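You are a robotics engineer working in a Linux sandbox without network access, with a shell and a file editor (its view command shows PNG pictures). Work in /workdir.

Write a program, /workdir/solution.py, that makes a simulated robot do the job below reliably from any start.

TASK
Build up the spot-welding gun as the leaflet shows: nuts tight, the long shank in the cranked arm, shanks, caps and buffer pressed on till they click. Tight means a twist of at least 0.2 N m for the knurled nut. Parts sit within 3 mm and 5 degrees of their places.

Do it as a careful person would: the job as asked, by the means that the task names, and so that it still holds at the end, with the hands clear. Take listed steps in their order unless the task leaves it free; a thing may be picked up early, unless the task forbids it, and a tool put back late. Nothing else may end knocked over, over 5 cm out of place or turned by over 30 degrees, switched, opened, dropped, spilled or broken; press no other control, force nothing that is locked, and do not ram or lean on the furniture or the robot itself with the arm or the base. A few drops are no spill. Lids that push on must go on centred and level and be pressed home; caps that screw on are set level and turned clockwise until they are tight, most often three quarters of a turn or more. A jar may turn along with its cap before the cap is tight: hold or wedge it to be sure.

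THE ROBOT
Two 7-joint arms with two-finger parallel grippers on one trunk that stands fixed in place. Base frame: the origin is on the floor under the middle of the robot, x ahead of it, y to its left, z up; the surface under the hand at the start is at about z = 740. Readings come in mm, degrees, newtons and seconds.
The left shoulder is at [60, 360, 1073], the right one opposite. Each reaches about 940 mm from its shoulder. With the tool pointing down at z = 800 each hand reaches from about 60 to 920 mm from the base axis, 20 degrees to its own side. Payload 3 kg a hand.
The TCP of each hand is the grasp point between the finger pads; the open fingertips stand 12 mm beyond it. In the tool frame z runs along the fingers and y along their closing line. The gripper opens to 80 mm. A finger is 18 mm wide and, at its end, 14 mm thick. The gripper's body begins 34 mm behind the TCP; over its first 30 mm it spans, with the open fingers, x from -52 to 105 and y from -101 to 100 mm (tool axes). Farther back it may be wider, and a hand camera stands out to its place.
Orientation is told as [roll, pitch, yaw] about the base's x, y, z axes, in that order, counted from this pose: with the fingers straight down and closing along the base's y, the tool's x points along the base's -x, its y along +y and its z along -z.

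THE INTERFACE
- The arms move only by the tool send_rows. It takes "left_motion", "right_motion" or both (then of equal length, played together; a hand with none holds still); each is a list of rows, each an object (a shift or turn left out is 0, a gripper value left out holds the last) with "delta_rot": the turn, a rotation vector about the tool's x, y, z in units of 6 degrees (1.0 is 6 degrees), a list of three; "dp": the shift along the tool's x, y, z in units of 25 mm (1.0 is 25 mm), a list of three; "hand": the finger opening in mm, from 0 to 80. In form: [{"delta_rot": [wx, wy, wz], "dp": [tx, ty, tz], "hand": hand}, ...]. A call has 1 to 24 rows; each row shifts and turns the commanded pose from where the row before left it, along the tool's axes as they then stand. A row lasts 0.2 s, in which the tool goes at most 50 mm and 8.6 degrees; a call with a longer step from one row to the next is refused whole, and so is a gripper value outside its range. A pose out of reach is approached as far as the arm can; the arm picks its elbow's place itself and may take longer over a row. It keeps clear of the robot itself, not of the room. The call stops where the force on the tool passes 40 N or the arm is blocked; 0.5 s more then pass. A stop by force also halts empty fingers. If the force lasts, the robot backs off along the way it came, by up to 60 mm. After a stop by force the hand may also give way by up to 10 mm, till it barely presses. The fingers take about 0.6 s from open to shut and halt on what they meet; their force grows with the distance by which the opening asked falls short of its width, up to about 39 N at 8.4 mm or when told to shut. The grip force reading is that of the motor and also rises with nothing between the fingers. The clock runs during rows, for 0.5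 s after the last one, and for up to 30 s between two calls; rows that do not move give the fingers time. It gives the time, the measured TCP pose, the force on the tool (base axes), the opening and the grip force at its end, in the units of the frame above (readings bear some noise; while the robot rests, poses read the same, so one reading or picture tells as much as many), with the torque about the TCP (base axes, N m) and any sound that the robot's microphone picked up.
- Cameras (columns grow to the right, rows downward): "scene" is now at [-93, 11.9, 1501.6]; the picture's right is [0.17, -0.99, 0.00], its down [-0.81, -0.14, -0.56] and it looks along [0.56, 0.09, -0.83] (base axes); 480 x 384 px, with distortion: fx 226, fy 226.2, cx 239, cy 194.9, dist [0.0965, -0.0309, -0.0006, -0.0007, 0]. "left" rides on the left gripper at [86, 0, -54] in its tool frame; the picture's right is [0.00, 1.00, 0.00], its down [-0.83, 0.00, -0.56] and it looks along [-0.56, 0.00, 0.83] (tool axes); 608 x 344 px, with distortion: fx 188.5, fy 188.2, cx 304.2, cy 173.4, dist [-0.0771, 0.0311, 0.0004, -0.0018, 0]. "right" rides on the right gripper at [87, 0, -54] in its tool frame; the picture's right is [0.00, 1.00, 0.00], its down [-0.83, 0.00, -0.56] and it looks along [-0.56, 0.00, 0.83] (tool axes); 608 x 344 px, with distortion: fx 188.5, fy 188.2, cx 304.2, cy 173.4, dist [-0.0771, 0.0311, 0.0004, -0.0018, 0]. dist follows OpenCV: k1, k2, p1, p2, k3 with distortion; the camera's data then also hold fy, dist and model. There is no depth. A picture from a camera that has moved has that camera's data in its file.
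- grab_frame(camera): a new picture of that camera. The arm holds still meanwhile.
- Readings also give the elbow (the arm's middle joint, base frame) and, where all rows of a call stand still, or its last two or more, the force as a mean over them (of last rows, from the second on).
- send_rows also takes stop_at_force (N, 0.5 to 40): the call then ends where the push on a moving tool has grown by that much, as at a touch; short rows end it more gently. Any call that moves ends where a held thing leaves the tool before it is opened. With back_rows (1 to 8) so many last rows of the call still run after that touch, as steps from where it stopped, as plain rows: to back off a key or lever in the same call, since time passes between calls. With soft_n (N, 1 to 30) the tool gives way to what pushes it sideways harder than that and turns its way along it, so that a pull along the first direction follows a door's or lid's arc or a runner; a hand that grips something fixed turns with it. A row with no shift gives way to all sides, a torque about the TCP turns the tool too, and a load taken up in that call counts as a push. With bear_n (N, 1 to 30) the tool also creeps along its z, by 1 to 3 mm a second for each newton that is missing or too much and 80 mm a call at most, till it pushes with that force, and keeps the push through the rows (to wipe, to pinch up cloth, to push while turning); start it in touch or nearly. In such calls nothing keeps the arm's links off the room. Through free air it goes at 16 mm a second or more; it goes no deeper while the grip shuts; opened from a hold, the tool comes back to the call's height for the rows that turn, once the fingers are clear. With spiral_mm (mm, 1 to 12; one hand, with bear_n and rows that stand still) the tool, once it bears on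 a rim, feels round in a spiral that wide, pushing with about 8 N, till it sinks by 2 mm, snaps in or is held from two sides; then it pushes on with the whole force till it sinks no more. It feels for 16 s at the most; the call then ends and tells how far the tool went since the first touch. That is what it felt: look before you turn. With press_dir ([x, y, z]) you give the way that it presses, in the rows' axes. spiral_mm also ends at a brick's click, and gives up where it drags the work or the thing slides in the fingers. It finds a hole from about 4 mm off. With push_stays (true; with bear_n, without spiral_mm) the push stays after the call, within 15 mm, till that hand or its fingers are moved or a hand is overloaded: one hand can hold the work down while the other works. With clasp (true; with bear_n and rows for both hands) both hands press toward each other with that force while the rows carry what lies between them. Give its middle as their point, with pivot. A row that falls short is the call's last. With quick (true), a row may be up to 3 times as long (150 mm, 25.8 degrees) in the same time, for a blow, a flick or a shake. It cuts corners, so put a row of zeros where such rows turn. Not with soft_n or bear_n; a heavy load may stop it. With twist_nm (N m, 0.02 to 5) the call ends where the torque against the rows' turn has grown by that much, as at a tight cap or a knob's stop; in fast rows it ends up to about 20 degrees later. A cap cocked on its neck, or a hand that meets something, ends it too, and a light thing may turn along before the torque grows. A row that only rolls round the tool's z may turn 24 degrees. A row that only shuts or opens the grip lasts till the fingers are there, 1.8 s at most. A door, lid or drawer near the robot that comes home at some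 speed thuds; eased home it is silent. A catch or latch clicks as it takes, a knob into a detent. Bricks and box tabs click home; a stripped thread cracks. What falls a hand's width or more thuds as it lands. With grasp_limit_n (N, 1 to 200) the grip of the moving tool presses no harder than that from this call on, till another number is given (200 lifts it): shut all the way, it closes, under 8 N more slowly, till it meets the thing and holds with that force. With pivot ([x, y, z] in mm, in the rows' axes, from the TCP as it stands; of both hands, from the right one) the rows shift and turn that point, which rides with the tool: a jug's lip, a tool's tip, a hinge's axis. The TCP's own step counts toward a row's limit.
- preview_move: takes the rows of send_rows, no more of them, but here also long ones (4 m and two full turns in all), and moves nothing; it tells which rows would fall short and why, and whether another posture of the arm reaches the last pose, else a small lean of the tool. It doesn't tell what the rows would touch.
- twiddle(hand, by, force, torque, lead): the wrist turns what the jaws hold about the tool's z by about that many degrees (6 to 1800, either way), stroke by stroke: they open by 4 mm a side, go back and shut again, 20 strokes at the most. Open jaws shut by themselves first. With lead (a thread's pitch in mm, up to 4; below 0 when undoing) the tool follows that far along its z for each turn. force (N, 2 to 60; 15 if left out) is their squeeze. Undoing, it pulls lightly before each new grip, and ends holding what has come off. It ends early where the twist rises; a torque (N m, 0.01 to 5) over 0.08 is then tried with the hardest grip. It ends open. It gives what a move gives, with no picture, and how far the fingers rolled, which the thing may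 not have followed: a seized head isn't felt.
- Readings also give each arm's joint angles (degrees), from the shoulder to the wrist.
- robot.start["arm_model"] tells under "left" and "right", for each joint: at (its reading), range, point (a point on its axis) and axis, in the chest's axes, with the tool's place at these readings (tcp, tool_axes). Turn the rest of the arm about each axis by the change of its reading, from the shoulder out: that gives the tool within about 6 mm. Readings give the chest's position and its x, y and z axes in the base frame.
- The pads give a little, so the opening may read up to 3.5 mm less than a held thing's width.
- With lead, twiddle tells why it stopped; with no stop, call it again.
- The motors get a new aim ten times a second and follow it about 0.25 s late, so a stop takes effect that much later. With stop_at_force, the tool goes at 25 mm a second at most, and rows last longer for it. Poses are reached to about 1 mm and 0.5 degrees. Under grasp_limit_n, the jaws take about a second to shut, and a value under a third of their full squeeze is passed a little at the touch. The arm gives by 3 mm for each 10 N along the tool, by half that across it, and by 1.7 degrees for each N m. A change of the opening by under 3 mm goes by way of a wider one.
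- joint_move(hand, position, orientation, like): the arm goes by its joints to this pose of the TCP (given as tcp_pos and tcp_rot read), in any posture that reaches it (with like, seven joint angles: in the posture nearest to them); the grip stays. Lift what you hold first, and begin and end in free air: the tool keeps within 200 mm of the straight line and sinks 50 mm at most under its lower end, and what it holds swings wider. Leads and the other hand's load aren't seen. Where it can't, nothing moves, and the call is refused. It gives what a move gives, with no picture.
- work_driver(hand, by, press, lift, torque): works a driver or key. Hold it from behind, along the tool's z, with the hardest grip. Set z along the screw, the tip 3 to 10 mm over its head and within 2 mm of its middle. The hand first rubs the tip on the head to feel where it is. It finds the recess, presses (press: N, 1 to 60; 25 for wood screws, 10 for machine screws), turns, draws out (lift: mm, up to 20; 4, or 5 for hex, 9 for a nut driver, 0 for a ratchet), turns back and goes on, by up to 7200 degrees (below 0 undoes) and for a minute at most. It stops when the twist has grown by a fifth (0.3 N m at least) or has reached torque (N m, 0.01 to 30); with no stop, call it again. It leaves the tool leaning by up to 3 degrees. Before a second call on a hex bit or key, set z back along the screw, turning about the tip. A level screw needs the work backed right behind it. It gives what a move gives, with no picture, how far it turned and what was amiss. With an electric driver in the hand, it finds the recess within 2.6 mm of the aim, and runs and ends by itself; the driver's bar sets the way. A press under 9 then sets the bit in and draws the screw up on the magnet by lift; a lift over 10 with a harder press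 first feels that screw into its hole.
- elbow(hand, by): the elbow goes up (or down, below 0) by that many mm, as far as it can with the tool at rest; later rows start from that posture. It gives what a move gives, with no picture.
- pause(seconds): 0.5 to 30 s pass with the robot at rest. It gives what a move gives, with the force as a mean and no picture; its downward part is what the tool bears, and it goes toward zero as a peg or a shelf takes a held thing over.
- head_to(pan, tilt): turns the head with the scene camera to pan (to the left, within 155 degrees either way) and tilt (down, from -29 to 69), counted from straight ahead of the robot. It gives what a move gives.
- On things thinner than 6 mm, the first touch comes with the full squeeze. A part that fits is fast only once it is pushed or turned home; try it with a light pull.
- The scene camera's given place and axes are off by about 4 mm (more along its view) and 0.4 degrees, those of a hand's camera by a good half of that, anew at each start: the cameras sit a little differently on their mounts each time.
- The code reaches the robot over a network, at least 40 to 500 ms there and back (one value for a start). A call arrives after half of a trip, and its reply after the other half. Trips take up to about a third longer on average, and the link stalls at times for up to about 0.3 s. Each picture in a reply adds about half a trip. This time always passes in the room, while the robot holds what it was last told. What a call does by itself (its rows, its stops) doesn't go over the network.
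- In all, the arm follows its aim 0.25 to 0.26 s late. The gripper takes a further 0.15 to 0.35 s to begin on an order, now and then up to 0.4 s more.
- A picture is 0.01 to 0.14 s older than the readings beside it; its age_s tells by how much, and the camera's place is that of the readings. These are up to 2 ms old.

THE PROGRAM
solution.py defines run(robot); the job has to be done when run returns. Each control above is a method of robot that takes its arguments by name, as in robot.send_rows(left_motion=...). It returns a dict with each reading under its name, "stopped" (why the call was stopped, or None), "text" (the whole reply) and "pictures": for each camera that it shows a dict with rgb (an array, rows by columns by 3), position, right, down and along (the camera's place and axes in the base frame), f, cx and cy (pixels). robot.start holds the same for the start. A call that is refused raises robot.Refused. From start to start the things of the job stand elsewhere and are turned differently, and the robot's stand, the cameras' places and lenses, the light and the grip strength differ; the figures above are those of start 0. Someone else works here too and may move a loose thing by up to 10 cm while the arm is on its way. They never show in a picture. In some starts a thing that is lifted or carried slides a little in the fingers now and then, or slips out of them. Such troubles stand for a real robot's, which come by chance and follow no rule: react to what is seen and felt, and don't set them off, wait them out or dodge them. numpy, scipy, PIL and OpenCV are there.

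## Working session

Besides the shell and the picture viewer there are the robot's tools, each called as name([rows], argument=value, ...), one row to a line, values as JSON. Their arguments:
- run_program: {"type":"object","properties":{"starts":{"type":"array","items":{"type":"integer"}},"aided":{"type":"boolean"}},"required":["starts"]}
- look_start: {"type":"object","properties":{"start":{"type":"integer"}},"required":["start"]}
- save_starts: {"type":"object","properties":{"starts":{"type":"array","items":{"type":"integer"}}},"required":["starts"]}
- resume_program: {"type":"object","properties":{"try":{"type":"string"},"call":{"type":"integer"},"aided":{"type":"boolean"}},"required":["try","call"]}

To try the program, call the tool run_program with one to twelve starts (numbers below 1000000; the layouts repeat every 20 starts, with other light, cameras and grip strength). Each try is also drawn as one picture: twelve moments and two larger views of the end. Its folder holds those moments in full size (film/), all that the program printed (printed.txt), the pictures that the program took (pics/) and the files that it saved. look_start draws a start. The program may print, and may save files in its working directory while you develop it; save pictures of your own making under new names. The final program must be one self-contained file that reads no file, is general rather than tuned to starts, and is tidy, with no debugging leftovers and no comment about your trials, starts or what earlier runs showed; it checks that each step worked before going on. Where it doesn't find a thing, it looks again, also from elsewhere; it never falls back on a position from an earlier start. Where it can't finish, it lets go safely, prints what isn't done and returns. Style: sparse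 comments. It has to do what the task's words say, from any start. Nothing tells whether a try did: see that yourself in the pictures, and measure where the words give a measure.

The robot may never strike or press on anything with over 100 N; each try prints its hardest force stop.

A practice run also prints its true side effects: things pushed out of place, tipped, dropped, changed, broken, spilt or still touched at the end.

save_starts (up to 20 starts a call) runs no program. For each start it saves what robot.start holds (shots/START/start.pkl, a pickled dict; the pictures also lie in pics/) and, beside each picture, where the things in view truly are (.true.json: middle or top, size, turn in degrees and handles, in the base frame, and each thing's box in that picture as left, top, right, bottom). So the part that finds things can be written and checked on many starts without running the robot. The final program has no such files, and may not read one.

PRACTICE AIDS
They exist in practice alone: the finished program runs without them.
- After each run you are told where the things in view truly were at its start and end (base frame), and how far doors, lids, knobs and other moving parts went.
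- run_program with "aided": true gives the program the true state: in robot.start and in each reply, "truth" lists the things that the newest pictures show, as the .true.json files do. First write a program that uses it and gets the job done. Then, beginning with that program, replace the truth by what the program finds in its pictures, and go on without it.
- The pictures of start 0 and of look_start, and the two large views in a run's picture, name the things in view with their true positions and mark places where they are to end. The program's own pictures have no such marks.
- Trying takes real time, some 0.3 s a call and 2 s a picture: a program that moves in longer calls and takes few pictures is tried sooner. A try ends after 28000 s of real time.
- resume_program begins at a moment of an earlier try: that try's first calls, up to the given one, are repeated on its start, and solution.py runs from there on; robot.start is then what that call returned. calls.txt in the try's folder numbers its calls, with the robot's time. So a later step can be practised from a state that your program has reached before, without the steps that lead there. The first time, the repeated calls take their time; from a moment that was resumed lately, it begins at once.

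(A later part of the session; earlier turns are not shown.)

run_program(starts=[52,53,54,55,56,57,58,59,60,61,62,63], aided=true)

```text
start 52: the program ran to its end; ended at 1551 s after 895 calls; force stops 0; side effects: none; picture: runs/018_start52/film.png
truly, at the start (base frame, mm): straight copper arm middle [412.0, 138.0, 750.0], turned -97.0 degrees; black clamp plate middle [619.0, 340.0, 745.0], turned -162.0 degrees; thrust washer middle [627.0, -110.0, 757.0], turned -90.0 degrees; cranked moving arm middle [454.0, 498.0, 760.0], turned -104.0 degrees; large pivot bush middle [569.0, -341.0, 752.0], turned -64.0 degrees; spacer sleeve middle [419.0, -47.0, 755.0], turned 126.0 degrees; green side plate middle [458.0, 314.0, 745.0], turned 36.0 degrees; small link bush middle [441.0, -333.0, 747.0], turned 105.0 degrees; link pin middle [460.0, -389.0, 759.0], turned 40.0 degrees; braided copper shunt middle [659.0, 494.0, 747.0], turned 8.0 degrees; knurled nut middle [371.0, 293.0, 747.0], turned 18.0 degrees; knurled nut middle [727.0, -47.0, 747.0], turned 32.0 degrees; knurled nut middle [390.0, -127.0, 747.0], turned -179.0 degrees; knurled nut middle [345.0, -205.0, 747.0], turned -35.0 degrees; knurled nut middle [428.0, -223.0, 747.0], turned 66.0 degrees; rubber buffer middle [572.0, -65.0, 749.0], turned -39.0 degrees
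truly, at the end (base frame, mm): straight copper arm middle [497.0, 220.0, 785.0], turned -90.0 degrees; black clamp plate middle [496.0, 146.0, 800.0], turned 90.0 degrees; cranked moving arm middle [629.0, 222.0, 795.0], turned -93.0 degrees; large pivot bush middle [596.0, 140.0, 788.0], turned -17.0 degrees; spacer sleeve middle [419.0, -47.0, 755.0], turned 126.0 degrees; green side plate middle [722.0, 601.0, 745.0], turned -59.0 degrees; small link bush middle [658.0, 129.0, 795.0], turned 174.0 degrees; link pin middle [658.0, 129.0, 795.0], turned 79.0 degrees; braided copper shunt middle [587.0, 150.0, 802.0], turned -92.0 degrees; knurled nut middle [496.0, 146.0, 812.0], turned 4.0 degrees; knurled nut middle [727.0, -47.0, 747.0], turned 32.0 degrees; knurled nut middle [390.0, -127.0, 747.0], turned -179.0 degrees; knurled nut middle [345.0, -205.0, 747.0], turned -35.0 degrees; knurled nut middle [428.0, -223.0, 747.0], turned 66.0 degrees; rubber buffer middle [572.0, -65.0, 749.0], turned -39.0 degrees; short electrode shank middle [513.0, 315.0, 785.0], turned 90.0 degrees
too long

start 53: the program ran to its end; ended at 1550 s after 1010 calls; force stops 0; side effects: none; picture: runs/018_start53/film.png
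truly, at the start (base frame, mm): straight copper arm middle [426.0, 187.0, 750.0], turned -89.0 degrees; black clamp plate middle [526.0, 272.0, 745.0], turned -118.0 degrees; thrust washer middle [677.0, -160.0, 757.0], turned -90.0 degrees; cranked moving arm middle [538.0, 429.0, 760.0], turned -91.0 degrees; large pivot bush middle [758.0, -300.0, 752.0], turned -93.0 degrees; spacer sleeve middle [459.0, -394.0, 755.0], turned 89.0 degrees; green side plate middle [481.0, 79.0, 745.0], turned -90.0 degrees; small link bush middle [461.0, -116.0, 747.0], turned -83.0 degrees; link pin middle [724.0, -385.0, 759.0], turned -146.0 degrees; braided copper shunt middle [690.0, 338.0, 747.0], turned -156.0 degrees; knurled nut middle [476.0, -71.0, 747.0], turned -125.0 degrees; knurled nut middle [403.0, 4.0, 747.0], turned -154.0 degrees; knurled nut middle [466.0, -232.0, 747.0], turned 171.0 degrees; knurled nut middle [557.0, -391.0, 747.0], turned 67.0 degrees; knurled nut middle [458.0, -181.0, 747.0], turned 174.0 degrees; rubber buffer middle [775.0, -106.0, 749.0], turned 179.0 degrees
truly, at the end (base frame, mm): straight copper arm middle [546.0, 170.0, 785.0], turned -90.0 degrees; black clamp plate middle [546.0, 96.0, 800.0], turned -90.0 degrees; cranked moving arm middle [680.0, 172.0, 795.0], turned -94.0 degrees; large pivot bush middle [646.0, 91.0, 788.0], turned -43.0 degrees; spacer sleeve middle [459.0, -394.0, 755.0], turned 89.0 degrees; green side plate middle [481.0, 79.0, 745.0], turned -90.0 degrees; link pin middle [707.0, 78.0, 797.0], turned -128.0 degrees; braided copper shunt middle [638.0, 100.0, 802.0], turned -92.0 degrees; knurled nut middle [476.0, -71.0, 747.0], turned -125.0 degrees; knurled nut middle [546.0, 96.0, 812.0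], turned -153.0 degrees; knurled nut middle [466.0, -232.0, 747.0], turned 171.0 degrees; knurled nut middle [557.0, -391.0, 747.0], turned 67.0 degrees; knurled nut middle [458.0, -181.0, 747.0], turned 174.0 degrees; rubber buffer middle [775.0, -106.0, 749.0], turned 179.0 degrees; short electrode shank middle [562.0, 265.0, 785.0], turned 90.0 degrees; domed electrode cap middle [584.0, 265.0, 785.0], turned 90.0 degrees
too long

start 54: the program ran to its end; ended at 1551 s after 894 calls; force stops 0; side effects: xgun moving arm is still touched; picture: runs/018_start54/film.png
truly, at the start (base frame, mm): straight copper arm middle [258.0, 267.0, 750.0], turned -88.0 degrees; black clamp plate middle [407.0, 431.0, 745.0], turned -135.0 degrees; thrust washer middle [527.0, -60.0, 757.0], turned -90.0 degrees; large pivot bush middle [600.0, -261.0, 752.0], turned 75.0 degrees; spacer sleeve middle [274.0, -117.0, 755.0], turned 179.0 degrees; green side plate middle [329.0, 96.0, 745.0], turned 58.0 degrees; link pin middle [412.0, 9.0, 759.0], turned 42.0 degrees; braided copper shunt middle [626.0, 569.0, 747.0], turned 167.0 degrees; knurled nut middle [333.0, 207.0, 747.0], turned 162.0 degrees; knurled nut middle [281.0, -4.0, 747.0], turned -5.0 degrees; knurled nut middle [330.0, 3.0, 747.0], turned 176.0 degrees; knurled nut middle [291.0, -275.0, 747.0], turned 29.0 degrees; knurled nut middle [344.0, -310.0, 747.0], turned 42.0 degrees; rubber buffer middle [260.0, -172.0, 749.0], turned 90.0 degrees; short electrode shank middle [397.0, -54.0, 756.0], turned 90.0 degrees; domed electrode cap middle [402.0, -151.0, 756.0], turned 90.0 degrees
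truly, at the end (base frame, mm): straight copper arm middle [396.0, 270.0, 785.0], turned -90.0 degrees; black clamp plate middle [396.0, 196.0, 800.0], turned -90.0 degrees; thrust washer middle [496.0, 190.0, 772.0], turned -44.0 degrees; cranked moving arm middle [520.0, 273.0, 803.0], turned -86.0 degrees; large pivot bush middle [600.0, -261.0, 752.0], turned 75.0 degrees; spacer sleeve middle [274.0, -117.0, 755.0], turned 179.0 degrees; green side plate middle [329.0, 96.0, 745.0], turned 58.0 degrees; small link bush middle [324.0, -115.0, 747.0], turned -130.0 degrees; link pin middle [412.0, 9.0, 759.0], turned 42.0 degrees; braided copper shunt middle [626.0, 569.0, 747.0], turned 167.0 degrees; knurled nut middle [333.0, 207.0, 747.0], turned 162.0 degrees; knurled nut middle [281.0, -4.0, 747.0], turned -5.0 degrees; knurled nut middle [396.0, 196.0, 812.0], turned 152.0 degrees; knurled nut middle [291.0, -275.0, 747.0], turned 29.0 degrees; knurled nut middle [344.0, -310.0, 747.0], turned 42.0 degrees; rubber buffer middle [260.0, -172.0, 749.0], turned 90.0 degrees
too long

start 55: the program ran to its end; ended at 1400 s after 892 calls; force stops 1, the hardest at 40 N; side effects: none; picture: runs/018_start55/film.png
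truly, at the start (base frame, mm): straight copper arm middle [367.0, 121.0, 750.0], turned -105.0 degrees; black clamp plate middle [497.0, 287.0, 745.0], turned 63.0 degrees; thrust washer middle [577.0, -210.0, 757.0], turned -90.0 degrees; cranked moving arm middle [351.0, 428.0, 760.0], turned -94.0 degrees; large pivot bush middle [572.0, -152.0, 752.0], turned -90.0 degrees; spacer sleeve middle [332.0, -349.0, 755.0], turned 9.0 degrees; green side plate middle [588.0, 261.0, 745.0], turned 127.0 degrees; small link bush middle [729.0, -191.0, 747.0], turned 121.0 degrees; link pin middle [371.0, -172.0, 759.0], turned 154.0 degrees; braided copper shunt middle [608.0, 481.0, 747.0], turned 65.0 degrees; knurled nut middle [363.0, -77.0, 747.0], turned -52.0 degrees; knurled nut middle [275.0, -119.0, 747.0], turned 54.0 degrees; knurled nut middle [338.0, -436.0, 747.0], turned -107.0 degrees; knurled nut middle [287.0, 12.0, 747.0], turned -149.0 degrees; knurled nut middle [368.0, -276.0, 747.0], turned -50.0 degrees; rubber buffer middle [705.0, -395.0, 749.0], turned -135.0 degrees
truly, at the end (base frame, mm): straight copper arm middle [446.0, 120.0, 785.0], turned -90.0 degrees; black clamp plate middle [446.0, 46.0, 800.0], turned 90.0 degrees; cranked moving arm middle [576.0, 122.0, 795.0], turned -92.0 degrees; large pivot bush middle [546.0, 40.0, 788.0], turned -141.0 degrees; spacer sleeve middle [332.0, -349.0, 755.0], turned 9.0 degrees; green side plate middle [349.0, 75.0, 745.0], turned 150.0 degrees; small link bush middle [608.0, 31.0, 793.0], turned 144.0 degrees; link pin middle [608.0, 31.0, 793.0], turned -169.0 degrees; braided copper shunt middle [537.0, 50.0, 802.0], turned -91.0 degrees; knurled nut middle [446.0, 46.0, 812.0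], turned -37.0 degrees; knurled nut middle [275.0, -119.0, 747.0], turned 54.0 degrees; knurled nut middle [338.0, -436.0, 747.0], turned -107.0 degrees; knurled nut middle [287.0, 12.0, 747.0], turned -149.0 degrees; knurled nut middle [368.0, -276.0, 747.0], turned -50.0 degrees; rubber buffer middle [705.0, -395.0, 749.0], turned -135.0 degrees; short electrode shank middle [461.0, 215.0, 785.0], turned -90.0 degrees

start 56: the program ran to its end; ended at 1551 s after 943 calls; force stops 0; side effects: none; picture: runs/018_start56/film.png
truly, at the start (base frame, mm): straight copper arm middle [353.0, 210.0, 750.0], turned -93.0 degrees; black clamp plate middle [704.0, 446.0, 745.0], turned 61.0 degrees; thrust washer middle [636.0, -163.0, 757.0], turned -91.0 degrees; cranked moving arm middle [420.0, 429.0, 760.0], turned 24.0 degrees; large pivot bush middle [343.0, -109.0, 752.0], turned -164.0 degrees; spacer sleeve middle [703.0, -96.0, 755.0], turned 136.0 degrees; green side plate middle [423.0, 149.0, 745.0], turned -104.0 degrees; small link bush middle [415.0, 55.0, 747.0], turned 17.0 degrees; link pin middle [407.0, 0.0, 759.0], turned -34.0 degrees; braided copper shunt middle [632.0, 300.0, 747.0], turned -150.0 degrees; knurled nut middle [557.0, -101.0, 747.0], turned 89.0 degrees; knurled nut middle [349.0, -22.0, 747.0], turned 133.0 degrees; knurled nut middle [418.0, -322.0, 747.0], turned -93.0 degrees; knurled nut middle [378.0, -238.0, 747.0], turned -107.0 degrees; knurled nut middle [736.0, -241.0, 747.0], turned 13.0 degrees; rubber buffer middle [721.0, -313.0, 749.0], turned -158.0 degrees
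truly, at the end (base frame, mm): straight copper arm middle [497.0, 170.0, 785.0], turned -91.0 degrees; black clamp plate middle [496.0, 96.0, 800.0], turned -91.0 degrees; cranked moving arm middle [624.0, 172.0, 795.0], turned -90.0 degrees; large pivot bush middle [596.0, 90.0, 788.0], turned -135.0 degrees; spacer sleeve middle [703.0, -96.0, 755.0], turned 136.0 degrees; green side plate middle [423.0, 149.0, 745.0], turned -104.0 degrees; small link bush middle [658.0, 82.0, 792.0], turned 4.0 degrees; link pin middle [658.0, 82.0, 792.0], turned -19.0 degrees; braided copper shunt middle [392.0, 15.0, 747.0], turned -98.0 degrees; knurled nut middle [557.0, -101.0, 747.0], turned 89.0 degrees; knurled nut middle [496.0, 96.0, 812.0], turned 127.0 degrees; knurled nut middle [418.0, -322.0, 747.0], turned -93.0 degrees; knurled nut middle [378.0, -238.0, 747.0], turned -107.0 degrees; knurled nut middle [736.0, -241.0, 747.0], turned 13.0 degrees; short electrode shank middle [514.0, 265.0, 785.0], turned 89.0 degrees; domed electrode cap middle [535.0, 265.0, 785.0], turned 89.0 degrees
too long

start 57: the program ran to its end; ended at 1502 s after 805 calls; force stops 0; side effects: none; picture: runs/018_start57/film.png
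truly, at the start (base frame, mm): straight copper arm middle [317.0, 240.0, 750.0], turned -82.0 degrees; black clamp plate middle [626.0, 361.0, 745.0], turned -69.0 degrees; thrust washer middle [589.0, -112.0, 757.0], turned -89.0 degrees; cranked moving arm middle [339.0, 499.0, 760.0], turned -35.0 degrees; large pivot bush middle [381.0, -161.0, 752.0], turned 113.0 degrees; spacer sleeve middle [311.0, -168.0, 755.0], turned -21.0 degrees; green side plate middle [532.0, 365.0, 745.0], turned -118.0 degrees; link pin middle [617.0, -358.0, 759.0], turned -148.0 degrees; braided copper shunt middle [576.0, 511.0, 747.0], turned -140.0 degrees; knurled nut middle [357.0, -77.0, 747.0], turned 154.0 degrees; knurled nut middle [352.0, 40.0, 747.0], turned -95.0 degrees; knurled nut middle [519.0, -50.0, 747.0], turned 56.0 degrees; knurled nut middle [666.0, 62.0, 747.0], turned 5.0 degrees; knurled nut middle [406.0, -314.0, 747.0], turned -160.0 degrees; rubber buffer middle [542.0, -208.0, 757.0], turned -116.0 degrees; short electrode shank middle [460.0, -109.0, 756.0], turned 91.0 degrees
truly, at the end (base frame, mm): straight copper arm middle [446.0, 220.0, 785.0], turned -90.0 degrees; black clamp plate middle [446.0, 146.0, 800.0], turned -90.0 degrees; cranked moving arm middle [576.0, 222.0, 795.0], turned -91.0 degrees; large pivot bush middle [546.0, 140.0, 788.0], turned 146.0 degrees; spacer sleeve middle [311.0, -168.0, 755.0], turned -21.0 degrees; green side plate middle [532.0, 365.0, 745.0], turned -118.0 degrees; small link bush middle [608.0, 131.0, 793.0], turned 37.0 degrees; link pin middle [608.0, 132.0, 793.0], turned -102.0 degrees; braided copper shunt middle [537.0, 150.0, 802.0], turned -91.0 degrees; knurled nut middle [357.0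, -77.0, 747.0], turned 154.0 degrees; knurled nut middle [446.0, 146.0, 812.0], turned -83.0 degrees; knurled nut middle [519.0, -50.0, 747.0], turned 56.0 degrees; knurled nut middle [666.0, 62.0, 747.0], turned 5.0 degrees; knurled nut middle [406.0, -314.0, 747.0], turned -160.0 degrees; rubber buffer middle [542.0, -208.0, 757.0], turned -116.0 degrees; short electrode shank middle [461.0, 315.0, 785.0], turned 90.0 degrees

start 58: the program ran to its end; ended at 1300 s after 773 calls; force stops 0; side effects: none; picture: runs/018_start58/film.png
truly, at the start (base frame, mm): straight copper arm middle [372.0, 230.0, 750.0], turned -90.0 degrees; black clamp plate middle [620.0, 397.0, 745.0], turned -63.0 degrees; thrust washer middle [627.0, -110.0, 757.0], turned -90.0 degrees; cranked moving arm middle [400.0, 498.0, 760.0], turned -101.0 degrees; large pivot bush middle [438.0, -258.0, 752.0], turned 106.0 degrees; spacer sleeve middle [377.0, 6.0, 755.0], turned 169.0 degrees; green side plate middle [421.0, 171.0, 745.0], turned -96.0 degrees; small link bush middle [679.0, -309.0, 747.0], turned 54.0 degrees; link pin middle [520.0, -303.0, 759.0], turned 9.0 degrees; braided copper shunt middle [644.0, 648.0, 747.0], turned 60.0 degrees; knurled nut middle [359.0, -75.0, 747.0], turned -160.0 degrees; knurled nut middle [726.0, -32.0, 747.0], turned 129.0 degrees; knurled nut middle [375.0, 70.0, 747.0], turned -38.0 degrees; knurled nut middle [464.0, 73.0, 748.0], turned 12.0 degrees; knurled nut middle [384.0, -273.0, 747.0], turned -91.0 degrees; rubber buffer middle [669.0, -201.0, 749.0], turned -92.0 degrees
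truly, at the end (base frame, mm): straight copper arm middle [496.0, 220.0, 785.0], turned -90.0 degrees; black clamp plate middle [496.0, 146.0, 800.0], turned -90.0 degrees; cranked moving arm middle [626.0, 223.0, 795.0], turned -91.0 degrees; large pivot bush middle [596.0, 140.0, 788.0], turned 118.0 degrees; spacer sleeve middle [377.0, 6.0, 755.0], turned 169.0 degrees; green side plate middle [421.0, 171.0, 745.0], turned -96.0 degrees; small link bush middle [658.0, 131.0, 793.0], turned 110.0 degrees; link pin middle [658.0, 132.0, 793.0], turned 79.0 degrees; braided copper shunt middle [587.0, 150.0, 802.0], turned -91.0 degrees; knurled nut middle [359.0, -75.0, 747.0], turned -160.0 degrees; knurled nut middle [726.0, -32.0, 747.0], turned 129.0 degrees; knurled nut middle [496.0, 146.0, 812.0], turned -39.0 degrees; knurled nut middle [464.0, 73.0, 748.0], turned 12.0 degrees; knurled nut middle [384.0, -273.0, 747.0], turned -91.0 degrees; rubber buffer middle [669.0, -201.0, 749.0], turned -92.0 degrees; short electrode shank middle [512.0, 315.0, 785.0], turned 90.0 degrees

start 59: the program ran to its end; ended at 1521 s after 985 calls; force stops 0; side effects: none; picture: runs/018_start59/film.png
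truly, at the start (base frame, mm): straight copper arm middle [410.0, 194.0, 750.0], turned -88.0 degrees; black clamp plate middle [529.0, 284.0, 745.0], turned -2.0 degrees; thrust washer middle [678.0, -154.0, 757.0], turned -98.0 degrees; cranked moving arm middle [451.0, 466.0, 760.0], turned -109.0 degrees; large pivot bush middle [420.0, -341.0, 752.0], turned -176.0 degrees; spacer sleeve middle [746.0, -113.0, 755.0], turned -157.0 degrees; green side plate middle [474.0, 102.0, 745.0], turned -97.0 degrees; small link bush middle [617.0, -291.0, 755.0], turned 59.0 degrees; link pin middle [543.0, -375.0, 759.0], turned -30.0 degrees; braided copper shunt middle [676.0, 398.0, 747.0], turned 78.0 degrees; knurled nut middle [462.0, 213.0, 747.0], turned -32.0 degrees; knurled nut middle [465.0, -98.0, 747.0], turned 40.0 degrees; knurled nut middle [470.0, -48.0, 747.0], turned 101.0 degrees; knurled nut middle [595.0, -399.0, 747.0], turned -89.0 degrees; knurled nut middle [464.0, -252.0, 747.0], turned -132.0 degrees; rubber buffer middle [707.0, -349.0, 749.0], turned -178.0 degrees
truly, at the end (base frame, mm): straight copper arm middle [546.0, 170.0, 785.0], turned -90.0 degrees; black clamp plate middle [546.0, 96.0, 800.0], turned -90.0 degrees; cranked moving arm middle [676.0, 173.0, 795.0], turned -91.0 degrees; large pivot bush middle [646.0, 90.0, 788.0], turned -140.0 degrees; spacer sleeve middle [746.0, -113.0, 755.0], turned -157.0 degrees; green side plate middle [474.0, 102.0, 745.0], turned -97.0 degrees; small link bush middle [708.0, 81.0, 793.0], turned 110.0 degrees; link pin middle [708.0, 82.0, 793.0], turned 11.0 degrees; braided copper shunt middle [637.0, 100.0, 802.0], turned -91.0 degrees; knurled nut middle [462.0, 213.0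, 747.0], turned -32.0 degrees; knurled nut middle [465.0, -99.0, 747.0], turned 40.0 degrees; knurled nut middle [546.0, 96.0, 812.0], turned 88.0 degrees; knurled nut middle [595.0, -399.0, 747.0], turned -89.0 degrees; knurled nut middle [464.0, -252.0, 747.0], turned -132.0 degrees; rubber buffer middle [707.0, -349.0, 749.0], turned -178.0 degrees; short electrode shank middle [561.0, 265.0, 785.0], turned 90.0 degrees

start 60: the program ran to its end; ended at 1551 s after 1063 calls; force stops 0; side effects: xgun tip is still touched; picture: runs/018_start60/film.png
truly, at the start (base frame, mm): straight copper arm middle [257.0, 215.0, 750.0], turned -83.0 degrees; black clamp plate middle [352.0, 302.0, 745.0], turned -92.0 degrees; thrust washer middle [598.0, -163.0, 757.0], turned -87.0 degrees; cranked moving arm middle [482.0, 562.0, 760.0], turned -139.0 degrees; large pivot bush middle [502.0, -94.0, 752.0], turned -97.0 degrees; spacer sleeve middle [337.0, -248.0, 755.0], turned -38.0 degrees; green side plate middle [331.0, 111.0, 745.0], turned -83.0 degrees; small link bush middle [601.0, -212.0, 755.0], turned 175.0 degrees; link pin middle [274.0, -68.0, 759.0], turned 153.0 degrees; braided copper shunt middle [485.0, 353.0, 747.0], turned 166.0 degrees; knurled nut middle [248.0, 62.0, 747.0], turned 168.0 degrees; knurled nut middle [275.0, -273.0, 747.0], turned 76.0 degrees; knurled nut middle [268.0, -182.0, 747.0], turned 166.0 degrees; knurled nut middle [373.0, -184.0, 747.0], turned 78.0 degrees; knurled nut middle [331.0, 12.0, 747.0], turned 138.0 degrees; rubber buffer middle [395.0, -393.0, 749.0], turned 71.0 degrees
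truly, at the end (base frame, mm): straight copper arm middle [397.0, 170.0, 785.0], turned -91.0 degrees; black clamp plate middle [396.0, 96.0, 800.0], turned -90.0 degrees; thrust washer middle [496.0, 90.0, 773.0], turned -100.0 degrees; cranked moving arm middle [528.0, 172.0, 795.0], turned -93.0 degrees; large pivot bush middle [496.0, 90.0, 788.0], turned -34.0 degrees; spacer sleeve middle [337.0, -248.0, 755.0], turned -38.0 degrees; green side plate middle [331.0, 111.0, 745.0], turned -83.0 degrees; small link bush middle [558.0, 80.0, 794.0], turned 143.0 degrees; link pin middle [558.0, 80.0, 794.0], turned -169.0 degrees; braided copper shunt middle [487.0, 100.0, 802.0], turned -91.0 degrees; knurled nut middle [396.0, 96.0, 812.0], turned 153.0 degrees; knurled nut middle [275.0, -273.0, 747.0], turned 76.0 degrees; knurled nut middle [268.0, -182.0, 747.0], turned 166.0 degrees; knurled nut middle [373.0, -184.0, 747.0], turned 78.0 degrees; knurled nut middle [331.0, 12.0, 747.0], turned 138.0 degrees; rubber buffer middle [395.0, -393.0, 749.0], turned 71.0 degrees
too long

start 61: the program ran to its end; ended at 1487 s after 900 calls; force stops 0; side effects: none; picture: runs/018_start61/film.png
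truly, at the start (base frame, mm): straight copper arm middle [437.0, 269.0, 750.0], turned 106.0 degrees; black clamp plate middle [456.0, 476.0, 745.0], turned 37.0 degrees; thrust washer middle [677.0, -60.0, 757.0], turned -90.0 degrees; cranked moving arm middle [493.0, 580.0, 760.0], turned 0.0 degrees; large pivot bush middle [759.0, 15.0, 752.0], turned 17.0 degrees; spacer sleeve middle [456.0, -290.0, 755.0], turned 46.0 degrees; green side plate middle [472.0, 34.0, 745.0], turned 11.0 degrees; small link bush middle [391.0, 21.0, 747.0], turned 131.0 degrees; link pin middle [435.0, 86.0, 759.0], turned -134.0 degrees; braided copper shunt middle [751.0, 554.0, 747.0], turned -119.0 degrees; knurled nut middle [384.0, 106.0, 747.0], turned -116.0 degrees; knurled nut middle [667.0, -277.0, 747.0], turned 83.0 degrees; knurled nut middle [445.0, -79.0, 747.0], turned -11.0 degrees; knurled nut middle [433.0, -189.0, 747.0], turned 17.0 degrees; knurled nut middle [461.0, 130.0, 747.0], turned -95.0 degrees; rubber buffer middle [397.0, -118.0, 749.0], turned -55.0 degrees
truly, at the end (base frame, mm): straight copper arm middle [546.0, 270.0, 785.0], turned -90.0 degrees; black clamp plate middle [546.0, 196.0, 800.0], turned -90.0 degrees; cranked moving arm middle [675.0, 272.0, 795.0], turned -91.0 degrees; large pivot bush middle [646.0, 190.0, 788.0], turned 38.0 degrees; spacer sleeve middle [456.0, -290.0, 755.0], turned 46.0 degrees; green side plate middle [472.0, 34.0, 745.0], turned 11.0 degrees; small link bush middle [708.0, 182.0, 793.0], turned 143.0 degrees; link pin middle [708.0, 182.0, 793.0], turned -124.0 degrees; braided copper shunt middle [636.0, 200.0, 802.0], turned -91.0 degrees; knurled nut middle [384.0, 106.0, 747.0], turned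 -116.0 degrees; knurled nut middle [667.0, -277.0, 747.0], turned 83.0 degrees; knurled nut middle [445.0, -79.0, 747.0], turned -11.0 degrees; knurled nut middle [433.0, -189.0, 747.0], turned 17.0 degrees; knurled nut middle [546.0, 196.0, 812.0], turned 176.0 degrees; rubber buffer middle [397.0, -118.0, 749.0], turned -55.0 degrees; short electrode shank middle [561.0, 365.0, 785.0], turned 90.0 degrees

start 62: the program ran to its end; ended at 1550 s after 970 calls; force stops 0; side effects: xgun tip is still touched; picture: runs/018_start62/film.png
truly, at the start (base frame, mm): straight copper arm middle [321.0, 68.0, 750.0], turned -87.0 degrees; black clamp plate middle [582.0, 233.0, 745.0], turned -15.0 degrees; thrust washer middle [577.0, -210.0, 757.0], turned -90.0 degrees; cranked moving arm middle [368.0, 361.0, 760.0], turned 85.0 degrees; large pivot bush middle [685.0, 145.0, 752.0], turned -149.0 degrees; spacer sleeve middle [356.0, -400.0, 755.0], turned -60.0 degrees; green side plate middle [376.0, 70.0, 745.0], turned -94.0 degrees; small link bush middle [647.0, -293.0, 747.0], turned 70.0 degrees; link pin middle [660.0, -77.0, 759.0], turned -95.0 degrees; braided copper shunt middle [599.0, 349.0, 747.0], turned 33.0 degrees; knurled nut middle [305.0, -84.0, 747.0], turned -106.0 degrees; knurled nut middle [306.0, -355.0, 747.0], turned -144.0 degrees; knurled nut middle [331.0, -292.0, 747.0], turned 178.0 degrees; knurled nut middle [309.0, -234.0, 747.0], turned 156.0 degrees; knurled nut middle [381.0, -17.0, 747.0], turned -179.0 degrees; rubber buffer middle [650.0, -197.0, 749.0], turned 18.0 degrees
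truly, at the end (base frame, mm): straight copper arm middle [445.0, 120.0, 785.0], turned -89.0 degrees; black clamp plate middle [446.0, 46.0, 800.0], turned -89.0 degrees; thrust washer middle [577.0, -210.0, 757.0], turned -90.0 degrees; cranked moving arm middle [368.0, 361.0, 760.0], turned 85.0 degrees; spacer sleeve middle [356.0, -400.0, 755.0], turned -60.0 degrees; green side plate middle [376.0, 70.0, 745.0], turned -94.0 degrees; braided copper shunt middle [599.0, 349.0, 747.0], turned 33.0 degrees; knurled nut middle [446.0, 46.0, 812.0], turned -124.0 degrees; knurled nut middle [306.0, -355.0, 747.0], turned -144.0 degrees; knurled nut middle [331.0, -292.0, 747.0], turned 178.0 degrees; knurled nut middle [309.0, -234.0, 747.0], turned 156.0 degrees; knurled nut middle [381.0, -17.0, 747.0], turned -179.0 degrees; short electrode shank middle [459.0, 215.0, 785.0], turned -89.0 degrees; domed electrode cap middle [489.0, 207.0, 783.0], turned 85.0 degrees; long electrode shank middle [455.0, -251.0, 756.0], turned 90.0 degrees; domed electrode cap middle [450.0, -348.0, 756.0], turned 90.0 degrees
too long

start 63: the program ran to its end; ended at 1509 s after 903 calls; force stops 0; side effects: none; picture: runs/018_start63/film.png
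truly, at the start (base frame, mm): straight copper arm middle [293.0, 279.0, 750.0], turned -89.0 degrees; black clamp plate middle [382.0, 362.0, 745.0], turned -99.0 degrees; thrust washer middle [577.0, -110.0, 757.0], turned -90.0 degrees; cranked moving arm middle [352.0, 530.0, 760.0], turned -119.0 degrees; large pivot bush middle [646.0, -196.0, 752.0], turned -144.0 degrees; spacer sleeve middle [495.0, -62.0, 755.0], turned -81.0 degrees; green side plate middle [529.0, 373.0, 745.0], turned -62.0 degrees; small link bush middle [301.0, -163.0, 747.0], turned -175.0 degrees; link pin middle [495.0, -268.0, 767.0], turned -175.0 degrees; braided copper shunt middle [619.0, 524.0, 747.0], turned -124.0 degrees; knurled nut middle [349.0, -139.0, 747.0], turned -13.0 degrees; knurled nut middle [315.0, 78.0, 747.0], turned 55.0 degrees; knurled nut middle [344.0, -6.0, 747.0], turned 167.0 degrees; knurled nut middle [328.0, -236.0, 747.0], turned 45.0 degrees; knurled nut middle [665.0, -255.0, 747.0], turned -162.0 degrees; rubber buffer middle [681.0, -172.0, 749.0], turned -99.0 degrees
truly, at the end (base frame, mm): straight copper arm middle [446.0, 220.0, 785.0], turned -90.0 degrees; black clamp plate middle [446.0, 146.0, 800.0], turned 90.0 degrees; cranked moving arm middle [577.0, 223.0, 795.0], turned -92.0 degrees; large pivot bush middle [546.0, 140.0, 788.0], turned 35.0 degrees; spacer sleeve middle [495.0, -62.0, 755.0], turned -81.0 degrees; green side plate middle [529.0, 373.0, 745.0], turned -62.0 degrees; small link bush middle [608.0, 131.0, 793.0], turned -143.0 degrees; link pin middle [608.0, 132.0, 793.0], turned -146.0 degrees; braided copper shunt middle [537.0, 150.0, 802.0], turned -91.0 degrees; knurled nut middle [349.0, -139.0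, 747.0], turned -13.0 degrees; knurled nut middle [446.0, 146.0, 812.0], turned 43.0 degrees; knurled nut middle [344.0, -6.0, 747.0], turned 167.0 degrees; knurled nut middle [328.0, -236.0, 747.0], turned 45.0 degrees; knurled nut middle [665.0, -255.0, 747.0], turned -162.0 degrees; rubber buffer middle [681.0, -172.0, 749.0], turned -99.0 degrees; short electrode shank middle [461.0, 315.0, 785.0], turned 90.0 degrees
```

```bash
cd /workdir; cat lg.py; for s in 52 53 54 55 56 57 58 59 60 61 62 63; do echo "== $s"; grep -E '^STEP|pinch|unfinished|TOO' runs/018_start$s/log.txt | awk '/^STEP/{printf "%s ", $2"@"$(NF-1); next}{print ""; print $0}' | cut -c1-220; echo; done
```

```text
"python lg.py RUNPREFIX [a] : trouble lines only;  python lg.py RUN STEP [v] : one step in full"
import sys,glob,re
fs=sorted(glob.glob(f'/workdir/runs/{sys.argv[1]}*/log.txt'))
for f in fs:
    L=open(f).read().split('\n'); step=None; shown=None; a=sys.argv[2:]
    if a and a[0][0].isdigit():
        ks=[int(x) for x in a[0].split(',')]
        for l in L:
            if l.startswith('STEP'): step=int(l.split()[1])
            if step in ks and (not l.startswith('    ') or a[1:]==['v'] and l[4]=='[' or a[1:]==['i'] and l[4]=='.'):
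                l=re.sub(r"the force on the tool changed by as much as was asked[^\"]*","touch",l).replace("; the commanded pose is now the measured one","")
                print(re.sub(r"'stopped': .stopped in ","",l)[:330])
        continue
    print('==',f.split('/')[-2])
    tb=False
    for l in L:
        if l.startswith('STEP'): step=l
        tb=(tb or l.startswith('Traceback')) and not l.startswith('END')
        if tb: continue
        if l.startswith((' !','SURVEY','END')) or (l.startswith(' choose') and ' fit ' not in l) or (a and not l.startswith(('    ','STEP'))):
            if step!=shown and not l.startswith('END'): print(step); shown=step
            print(l[:230])
    if any(l.startswith('Traceback') for l in L): print('\n'.join([l for l in L if l.strip()][-8:-1]))
    if not any(l.startswith('END') for l in L): print('... at',step)
== 52
0@t95.0 1@t296.7 2@t361.6 16@t542.2 18@t664.7 
  pinch 4:61.6 ^1.5 6:60.2* 200:73.0 ['snap', 'pop']

  pinch 4:61.5 ^1.5 6:60.4 9:60.4 12:60.4 15:60.0 18:60.0 6:60.3 ^0.7 ^0.7 ^0.7 ^0.7 ^0.7 ^0.7 ^0.7 ^0.7 ^0.7 200:72.7 ['snap', 'pop']

  pinch 4:61.5 ^1.5 6:60.2 9:60.2 12:60.0 15:60.0 18:59.6 6:60.0 ^0.7 ^0.7 ^0.7 ^0.7 ^0.7 ^0.7 ^0.7 ^0.7 ^0.7 200:72.5 ['snap', 'pop']

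  pinch 4:61.0 ^1.5 6:60.3 9:60.3 12:60.2 15:60.2 18:60.2 6:60.3 ^0.7 ^0.7 ^0.7 ^0.7 ^0.7 ^0.7 ^0.7 ^0.7 ^0.7 200:73.0 ['snap', 'pop']

  pinch 4:62.1 ^1.5 6:60.3* 200:73.1 ['snap', 'pop', 'snap']
4@t939.3 6@t1007.4 7@t1083.3 8@t1177.7 9@t1261.4 13@t1335.8 17@t1393.8 
  pinch 4:60.2 6:59.2* 200:71.3 ['snap']
19@t1487.0 
 !TOO LONG

== 53
0@t86.0 1@t247.6 2@t300.7 16@t445.4 18@t539.1 
  pinch 4:61.2 ^1.5 6:61.3 9:61.2 12:60.0* 200:73.3 ['snap', 'pop']

  pinch 4:61.3 ^1.5 6:60.2 9:60.4 12:60.2 15:60.0 18:60.0 6:60.4 ^0.7 ^0.7 ^0.7 ^0.7 ^0.7 ^0.7 ^0.7 ^0.7 ^0.7 200:72.9 ['snap', 'pop']

  pinch 4:61.6 ^1.5 6:60.5 9:60.3 12:59.8 15:60.4 18:60.4 6:60.2 ^0.7 ^0.7 ^0.7 ^0.7 ^0.7 ^0.7 ^0.7 ^0.7 ^0.7 200:73.0 ['snap', 'pop']

  pinch 4:62.2 ^1.5 6:60.5 9:60.3 12:60.2 15:60.0 18:60.0 6:60.3 ^0.7 ^0.7 ^0.7 ^0.7 ^0.7 ^0.7 ^0.7 ^0.7 ^0.7 200:73.1 ['snap', 'pop']

  pinch 4:61.4 ^1.5 6:60.3 9:60.3 12:60.4 15:60.3 18:60.3 6:60.2 ^0.7 ^0.7 ^0.7 ^0.7 ^0.7 ^0.7 ^0.7 ^0.7 ^0.7 200:73.2 ['snap', 'pop']

  pinch 4:61.8 ^1.5 6:60.8 9:60.5 12:60.4 15:60.3 18:60.3 6:60.4 ^0.7 ^0.7 ^0.7 ^0.7 ^0.7 ^0.7 ^0.7 ^0.7 ^0.7 200:72.5 ['snap', 'pop']

  pinch 4:60.8 ^1.5 6:60.3 9:60.1 12:59.9 15:59.9 18:59.9 6:60.0 ^0.7 ^0.7 ^0.7 ^0.7 ^0.7 ^0.7 ^0.7 ^0.7 ^0.7 200:72.9 ['snap', 'pop']

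  pinch 4:60.4* 200:72.3 ['snap', 'pop', 'snap']
4@t917.0 6@t1026.8 7@t1087.9 8@t1156.3 9@t1229.5 13@t1394.8 17@t1437.5 
 !TOO LONG

== 54
0@t91.8 1@t194.2 2@t697.9 16@t860.1 18@t967.7 
  pinch 4:62.2 ^0.9 6:61.2 9:61.1 12:59.9* 200:73.0 ['snap', 'pop']

  pinch 4:61.0 ^0.9 6:60.2 9:60.5 12:60.1 15:60.1 18:60.1 6:60.5 ^0.7 ^0.7 ^0.7 ^0.7 ^0.7 ^0.7 ^0.7 ^0.7 ^0.7 200:73.2 ['snap', 'pop']

  pinch 4:61.3 ^0.9 6:60.7 9:60.8 12:60.7 15:60.7 18:60.7 6:60.5 ^0.7 ^0.7 ^0.7 ^0.7 ^0.7 ^0.7 ^0.7 ^0.7 ^0.7 200:72.4 ['snap', 'pop']

  pinch 4:61.2 ^0.9 6:60.4 9:60.3 12:60.0 15:60.0 18:59.9 6:60.3 ^0.7 ^0.7 ^0.7 ^0.7 ^0.7 ^0.7 ^0.7 ^0.7 ^0.7 200:73.5 ['snap', 'pop']

  pinch 4:61.5 ^0.9 6:60.8 9:60.4 12:60.3 15:60.3 18:60.2 6:60.3 ^0.7 ^0.7 ^0.7 ^0.7 ^0.7 ^0.7 ^0.7 ^0.7 ^0.7 200:73.1 ['snap', 'pop']

  pinch 4:61.4 ^0.9 6:60.6 9:60.3 12:60.1 15:60.1 18:60.1 6:60.4 ^0.7 ^0.7 ^0.7 ^0.7 ^0.7 ^0.7 ^0.7 ^0.7 ^0.7 200:72.8 ['snap', 'pop']

  pinch 4:60.5 ^0.9 6:60.3 9:60.3 12:59.9 15:59.9 18:60.2 6:60.2 ^0.7 ^0.7 ^0.7 ^0.7 ^0.7 ^0.7 ^0.7 ^0.7 ^0.7 200:73.2 ['snap', 'pop']

  pinch 4:61.2 ^0.9 6:60.1 9:60.3 12:60.1 15:60.1 18:59.9 6:60.2 ^0.7 ^0.7 ^0.7 ^0.7 ^0.7 ^0.7 ^0.7 ^0.7 ^0.7 200:72.9* ['snap', 'pop', 'snap']
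4@t1446.2 6@t1500.3 
 !TOO LONG

== 55
0@t85.8 1@t175.1 2@t235.6 16@t387.9 
  pinch 4:46.2* 200:58.2 ['snap']
18@t528.5 
  pinch 4:61.1 ^2.1 6:61.6 9:61.2 12:59.9* 200:72.8* ['snap', 'pop', 'snap']
4@t606.7 6@t657.6 7@t755.4 8@t827.1 9@t886.7 13@t1001.0 17@t1122.8 19@t1200.0 
  pinch 4:74.6 ^0.9 6:74.3 9:74.2 12:73.2* 200:80.1* ['snap', 'pop']

  pinch 4:74.7 ^0.9 6:73.0 9:72.9 12:73.0 15:73.0 18:73.1 6:72.8 ^0.7 ^0.7 ^0.7 ^0.7 ^0.7 ^0.7 ^0.7 ^0.7 ^0.7 200:79.8 ['snap', 'pop']

  pinch 4:73.9 ^0.9 6:73.2* 200:80.2 ['snap', 'pop', 'snap']
21@21 20@20 

== 56
0@t96.2 1@t191.3 2@t259.5 16@t422.3 
  pinch 4:46.3* 200:58.2 ['snap']
18@t551.3 
  pinch 4:61.2 ^2.7 6:61.1 9:61.1 12:60.3* 200:73.3 ['snap', 'pop']

  pinch 4:61.8 ^2.7 6:59.9 9:59.9 12:59.7 15:59.7 18:59.9 6:60.4 ^0.7 ^0.7 ^0.7 ^0.7 ^0.7 ^0.7 ^0.7 ^0.7 ^0.7 200:73.2 ['snap', 'pop']

  pinch 4:61.7 ^2.7 6:60.5 9:60.2 12:60.2 15:60.0 18:59.9 6:60.4 ^0.7 ^0.7 ^0.7 ^0.7 ^0.7 ^0.7 ^0.7 ^0.7 ^0.7 200:72.9 ['snap', 'pop']

  pinch 4:62.8 ^2.7 6:60.6 9:60.3 12:60.3 15:60.4 18:60.3 6:60.5 ^0.7 ^0.7 ^0.7 ^0.7 ^0.7 ^0.7 ^0.7 ^0.7 ^0.7 200:72.5 ['snap', 'pop']

  pinch 4:61.1 ^2.7 6:60.3 9:59.8 12:60.0 15:59.8 18:59.8 6:60.0 ^0.7 ^0.7 ^0.7 ^0.7 ^0.7 ^0.7 ^0.7 ^0.7 ^0.7 200:73.3 ['snap', 'pop']

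  pinch 4:60.5 ^2.7 6:60.3 9:60.3 12:60.3 15:60.2 18:60.3 6:60.9 ^0.7 ^0.7 ^0.7 ^0.7 ^0.7 ^0.7 ^0.7 ^0.7 ^0.7 200:72.4 ['snap', 'pop']

  pinch 4:62.6 ^2.7 6:60.7* 200:72.6 ['snap', 'pop', 'snap']
4@t968.7 6@t1030.4 7@t1103.5 8@t1232.3 9@t1278.1 13@t1342.6 
 !TOO LONG

== 57
0@t101.2 1@t208.2 2@t278.5 16@t451.9 18@t575.0 
  pinch 4:61.4 ^2.7 6:61.4 9:61.4 12:60.3* 200:73.5 ['snap', 'pop']

  pinch 4:61.1 ^2.7 6:60.7 9:60.4 12:60.1 15:59.9 18:59.9 6:60.3 ^0.7 ^0.7 ^0.7 ^0.7 ^0.7 ^0.7 ^0.7 ^0.7 ^0.7 200:72.7 ['snap', 'pop']

  pinch 4:60.3* 200:72.6 ['snap', 'pop', 'snap']
4@t764.5 6@t837.6 7@t914.3 8@t1005.4 9@t1061.1 13@t1161.8 17@t1225.3 19@t1300.6 
  pinch 4:74.3 ^1.5 6:74.3 9:74.3 12:73.3* 200:80.1 ['snap']
21@21 20@20 

== 58
0@t93.0 1@t191.4 2@t257.4 16@t426.0 18@t535.5 
  pinch 4:61.2 ^0.9 6:61.4 9:60.3* 200:73.1 ['snap']
4@t616.4 6@t681.8 7@t754.3 8@t859.9 9@t908.4 13@t983.1 17@t1050.1 19@t1120.1 
  pinch 4:74.6 ^2.1 6:74.6 9:73.3* 200:80.1 ['snap']
21@21 20@20 

== 59
0@t89.0 1@t218.2 2@t419.4 16@t572.4 18@t669.3 
  pinch 4:61.4 ^2.7 6:60.6* 200:72.6 ['pop', 'snap', 'snap']
4@t738.0 6@t793.2 7@t880.0 8@t993.8 9@t1051.7 13@t1123.4 17@t1280.8 
  pinch 4:59.8* 200:72.1 ['snap']
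19@t1364.1 
  pinch 4:75.0 ^1.5 6:74.5 9:73.2* 200:79.8 ['snap']
21@21 20@20 

== 60
0@t83.7 1@t211.8 2@t283.5 16@t445.1 18@t508.1 
  pinch 4:62.7 ^0.9 6:61.5 9:61.4 12:60.2* 200:73.0 ['snap', 'pop']

  pinch 4:62.1 ^0.9 6:60.9 9:60.4 12:60.4 15:60.3 18:60.3 6:60.4 ^0.7 ^0.7 ^0.7 ^0.7 ^0.7 ^0.7 ^0.7 ^0.7 ^0.7 200:72.8 ['snap', 'pop']

  pinch 4:61.8 ^0.9 6:60.8 9:60.7 12:60.3 15:60.5 18:60.5 6:61.0 ^0.7 ^0.7 ^0.7 ^0.7 ^0.7 ^0.7 ^0.7 ^0.7 ^0.7 200:73.1 ['snap', 'pop']

  pinch 4:61.5 ^0.9 6:60.3 9:60.2 12:59.8 15:59.8 18:59.8 6:60.3 ^0.7 ^0.7 ^0.7 ^0.7 ^0.7 ^0.7 ^0.7 ^0.7 ^0.7 200:73.1 ['snap', 'pop']

  pinch 4:61.9 ^0.9 6:60.6 9:60.7 12:60.3 15:60.2 18:60.2 6:60.5 ^0.7 ^0.7 ^0.7 ^0.7 ^0.7 ^0.7 ^0.7 ^0.7 ^0.7 200:72.7 ['snap', 'pop']

  pinch 4:62.0 ^0.9 6:60.4 9:60.3 12:60.2 15:60.2 18:60.2 6:60.6 ^0.7 ^0.7 ^0.7 ^0.7 ^0.7 ^0.7 ^0.7 ^0.7 ^0.7 200:73.4 ['snap', 'pop']

  pinch 4:61.1 ^0.9 6:60.4 9:60.0 12:59.8 15:59.8 18:59.8 6:60.2 ^0.7 ^0.7 ^0.7 ^0.7 ^0.7 ^0.7 ^0.7 ^0.7 ^0.7 200:72.6 ['snap', 'pop']

  pinch 4:61.3 ^0.9 6:60.3 9:60.4 12:60.6 15:60.6 18:60.6 6:60.6 ^0.7 ^0.7 ^0.7 ^0.7 ^0.7 ^0.7 ^0.7 ^0.7 ^0.7 200:73.3 ['snap', 'pop']

  pinch 4:61.5 200:72.3 ['snap', 'pop', 'snap']
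4@t990.3 6@t1048.1 7@t1114.6 8@t1254.6 9@t1303.7 13@t1415.2 17@t1459.8 19@t1525.7 
 !TOO LONG

== 61
0@t97.0 1@t185.9 2@t242.2 16@t401.6 
  pinch 4:45.9* 200:58.0 ['snap']
18@t539.4 
  pinch 4:62.1 ^1.5 6:61.5 9:61.3 12:59.9* 200:73.0 ['snap', 'pop']

  pinch 4:60.7 ^1.5 6:60.5 9:60.2 12:60.1 15:59.8 18:59.8 6:60.5 ^0.7 ^0.7 ^0.7 ^0.7 ^0.7 ^0.7 ^0.7 ^0.7 ^0.7 200:73.1 ['snap', 'pop']

  pinch 4:60.9 ^1.5 6:60.4* 200:73.4 ['snap', 'pop', 'snap']
4@t702.4 6@t758.8 7@t822.3 8@t890.5 9@t934.0 13@t1018.1 17@t1232.2 19@t1292.3 
  pinch 4:74.6 ^2.7 6:73.5* 200:80.4 ['snap']
21@21 20@20 

== 62
0@t83.9 1@t363.4 2@t407.2 16@t681.7 18@t1326.7 
 !TOO LONG

== 63
0@t91.1 1@t189.1 2@t252.2 16@t409.6 
  pinch 4:49.2* 200:58.3 ['snap']
18@t542.6 
  pinch 4:60.5* 200:72.3 ['snap', 'pop']

  pinch 4:60.3 ^2.7 6:60.3 9:60.3 12:59.8 15:59.6 18:59.5 6:60.0 ^0.7 ^0.7 ^0.7 ^0.7 ^0.7 ^0.7 ^0.7 ^0.7 ^0.7 200:73.1 ['snap', 'pop']

  pinch 4:60.7* 200:72.5 ['snap', 'pop', 'snap']
4@t689.3 6@t748.6 7@t818.2 8@t966.0 9@t1033.5 13@t1114.7 17@t1286.5 19@t1352.3 
  pinch 4:74.0 ^1.5 6:74.3 9:73.4* 200:79.8 ['snap']
21@21 20@20 
```

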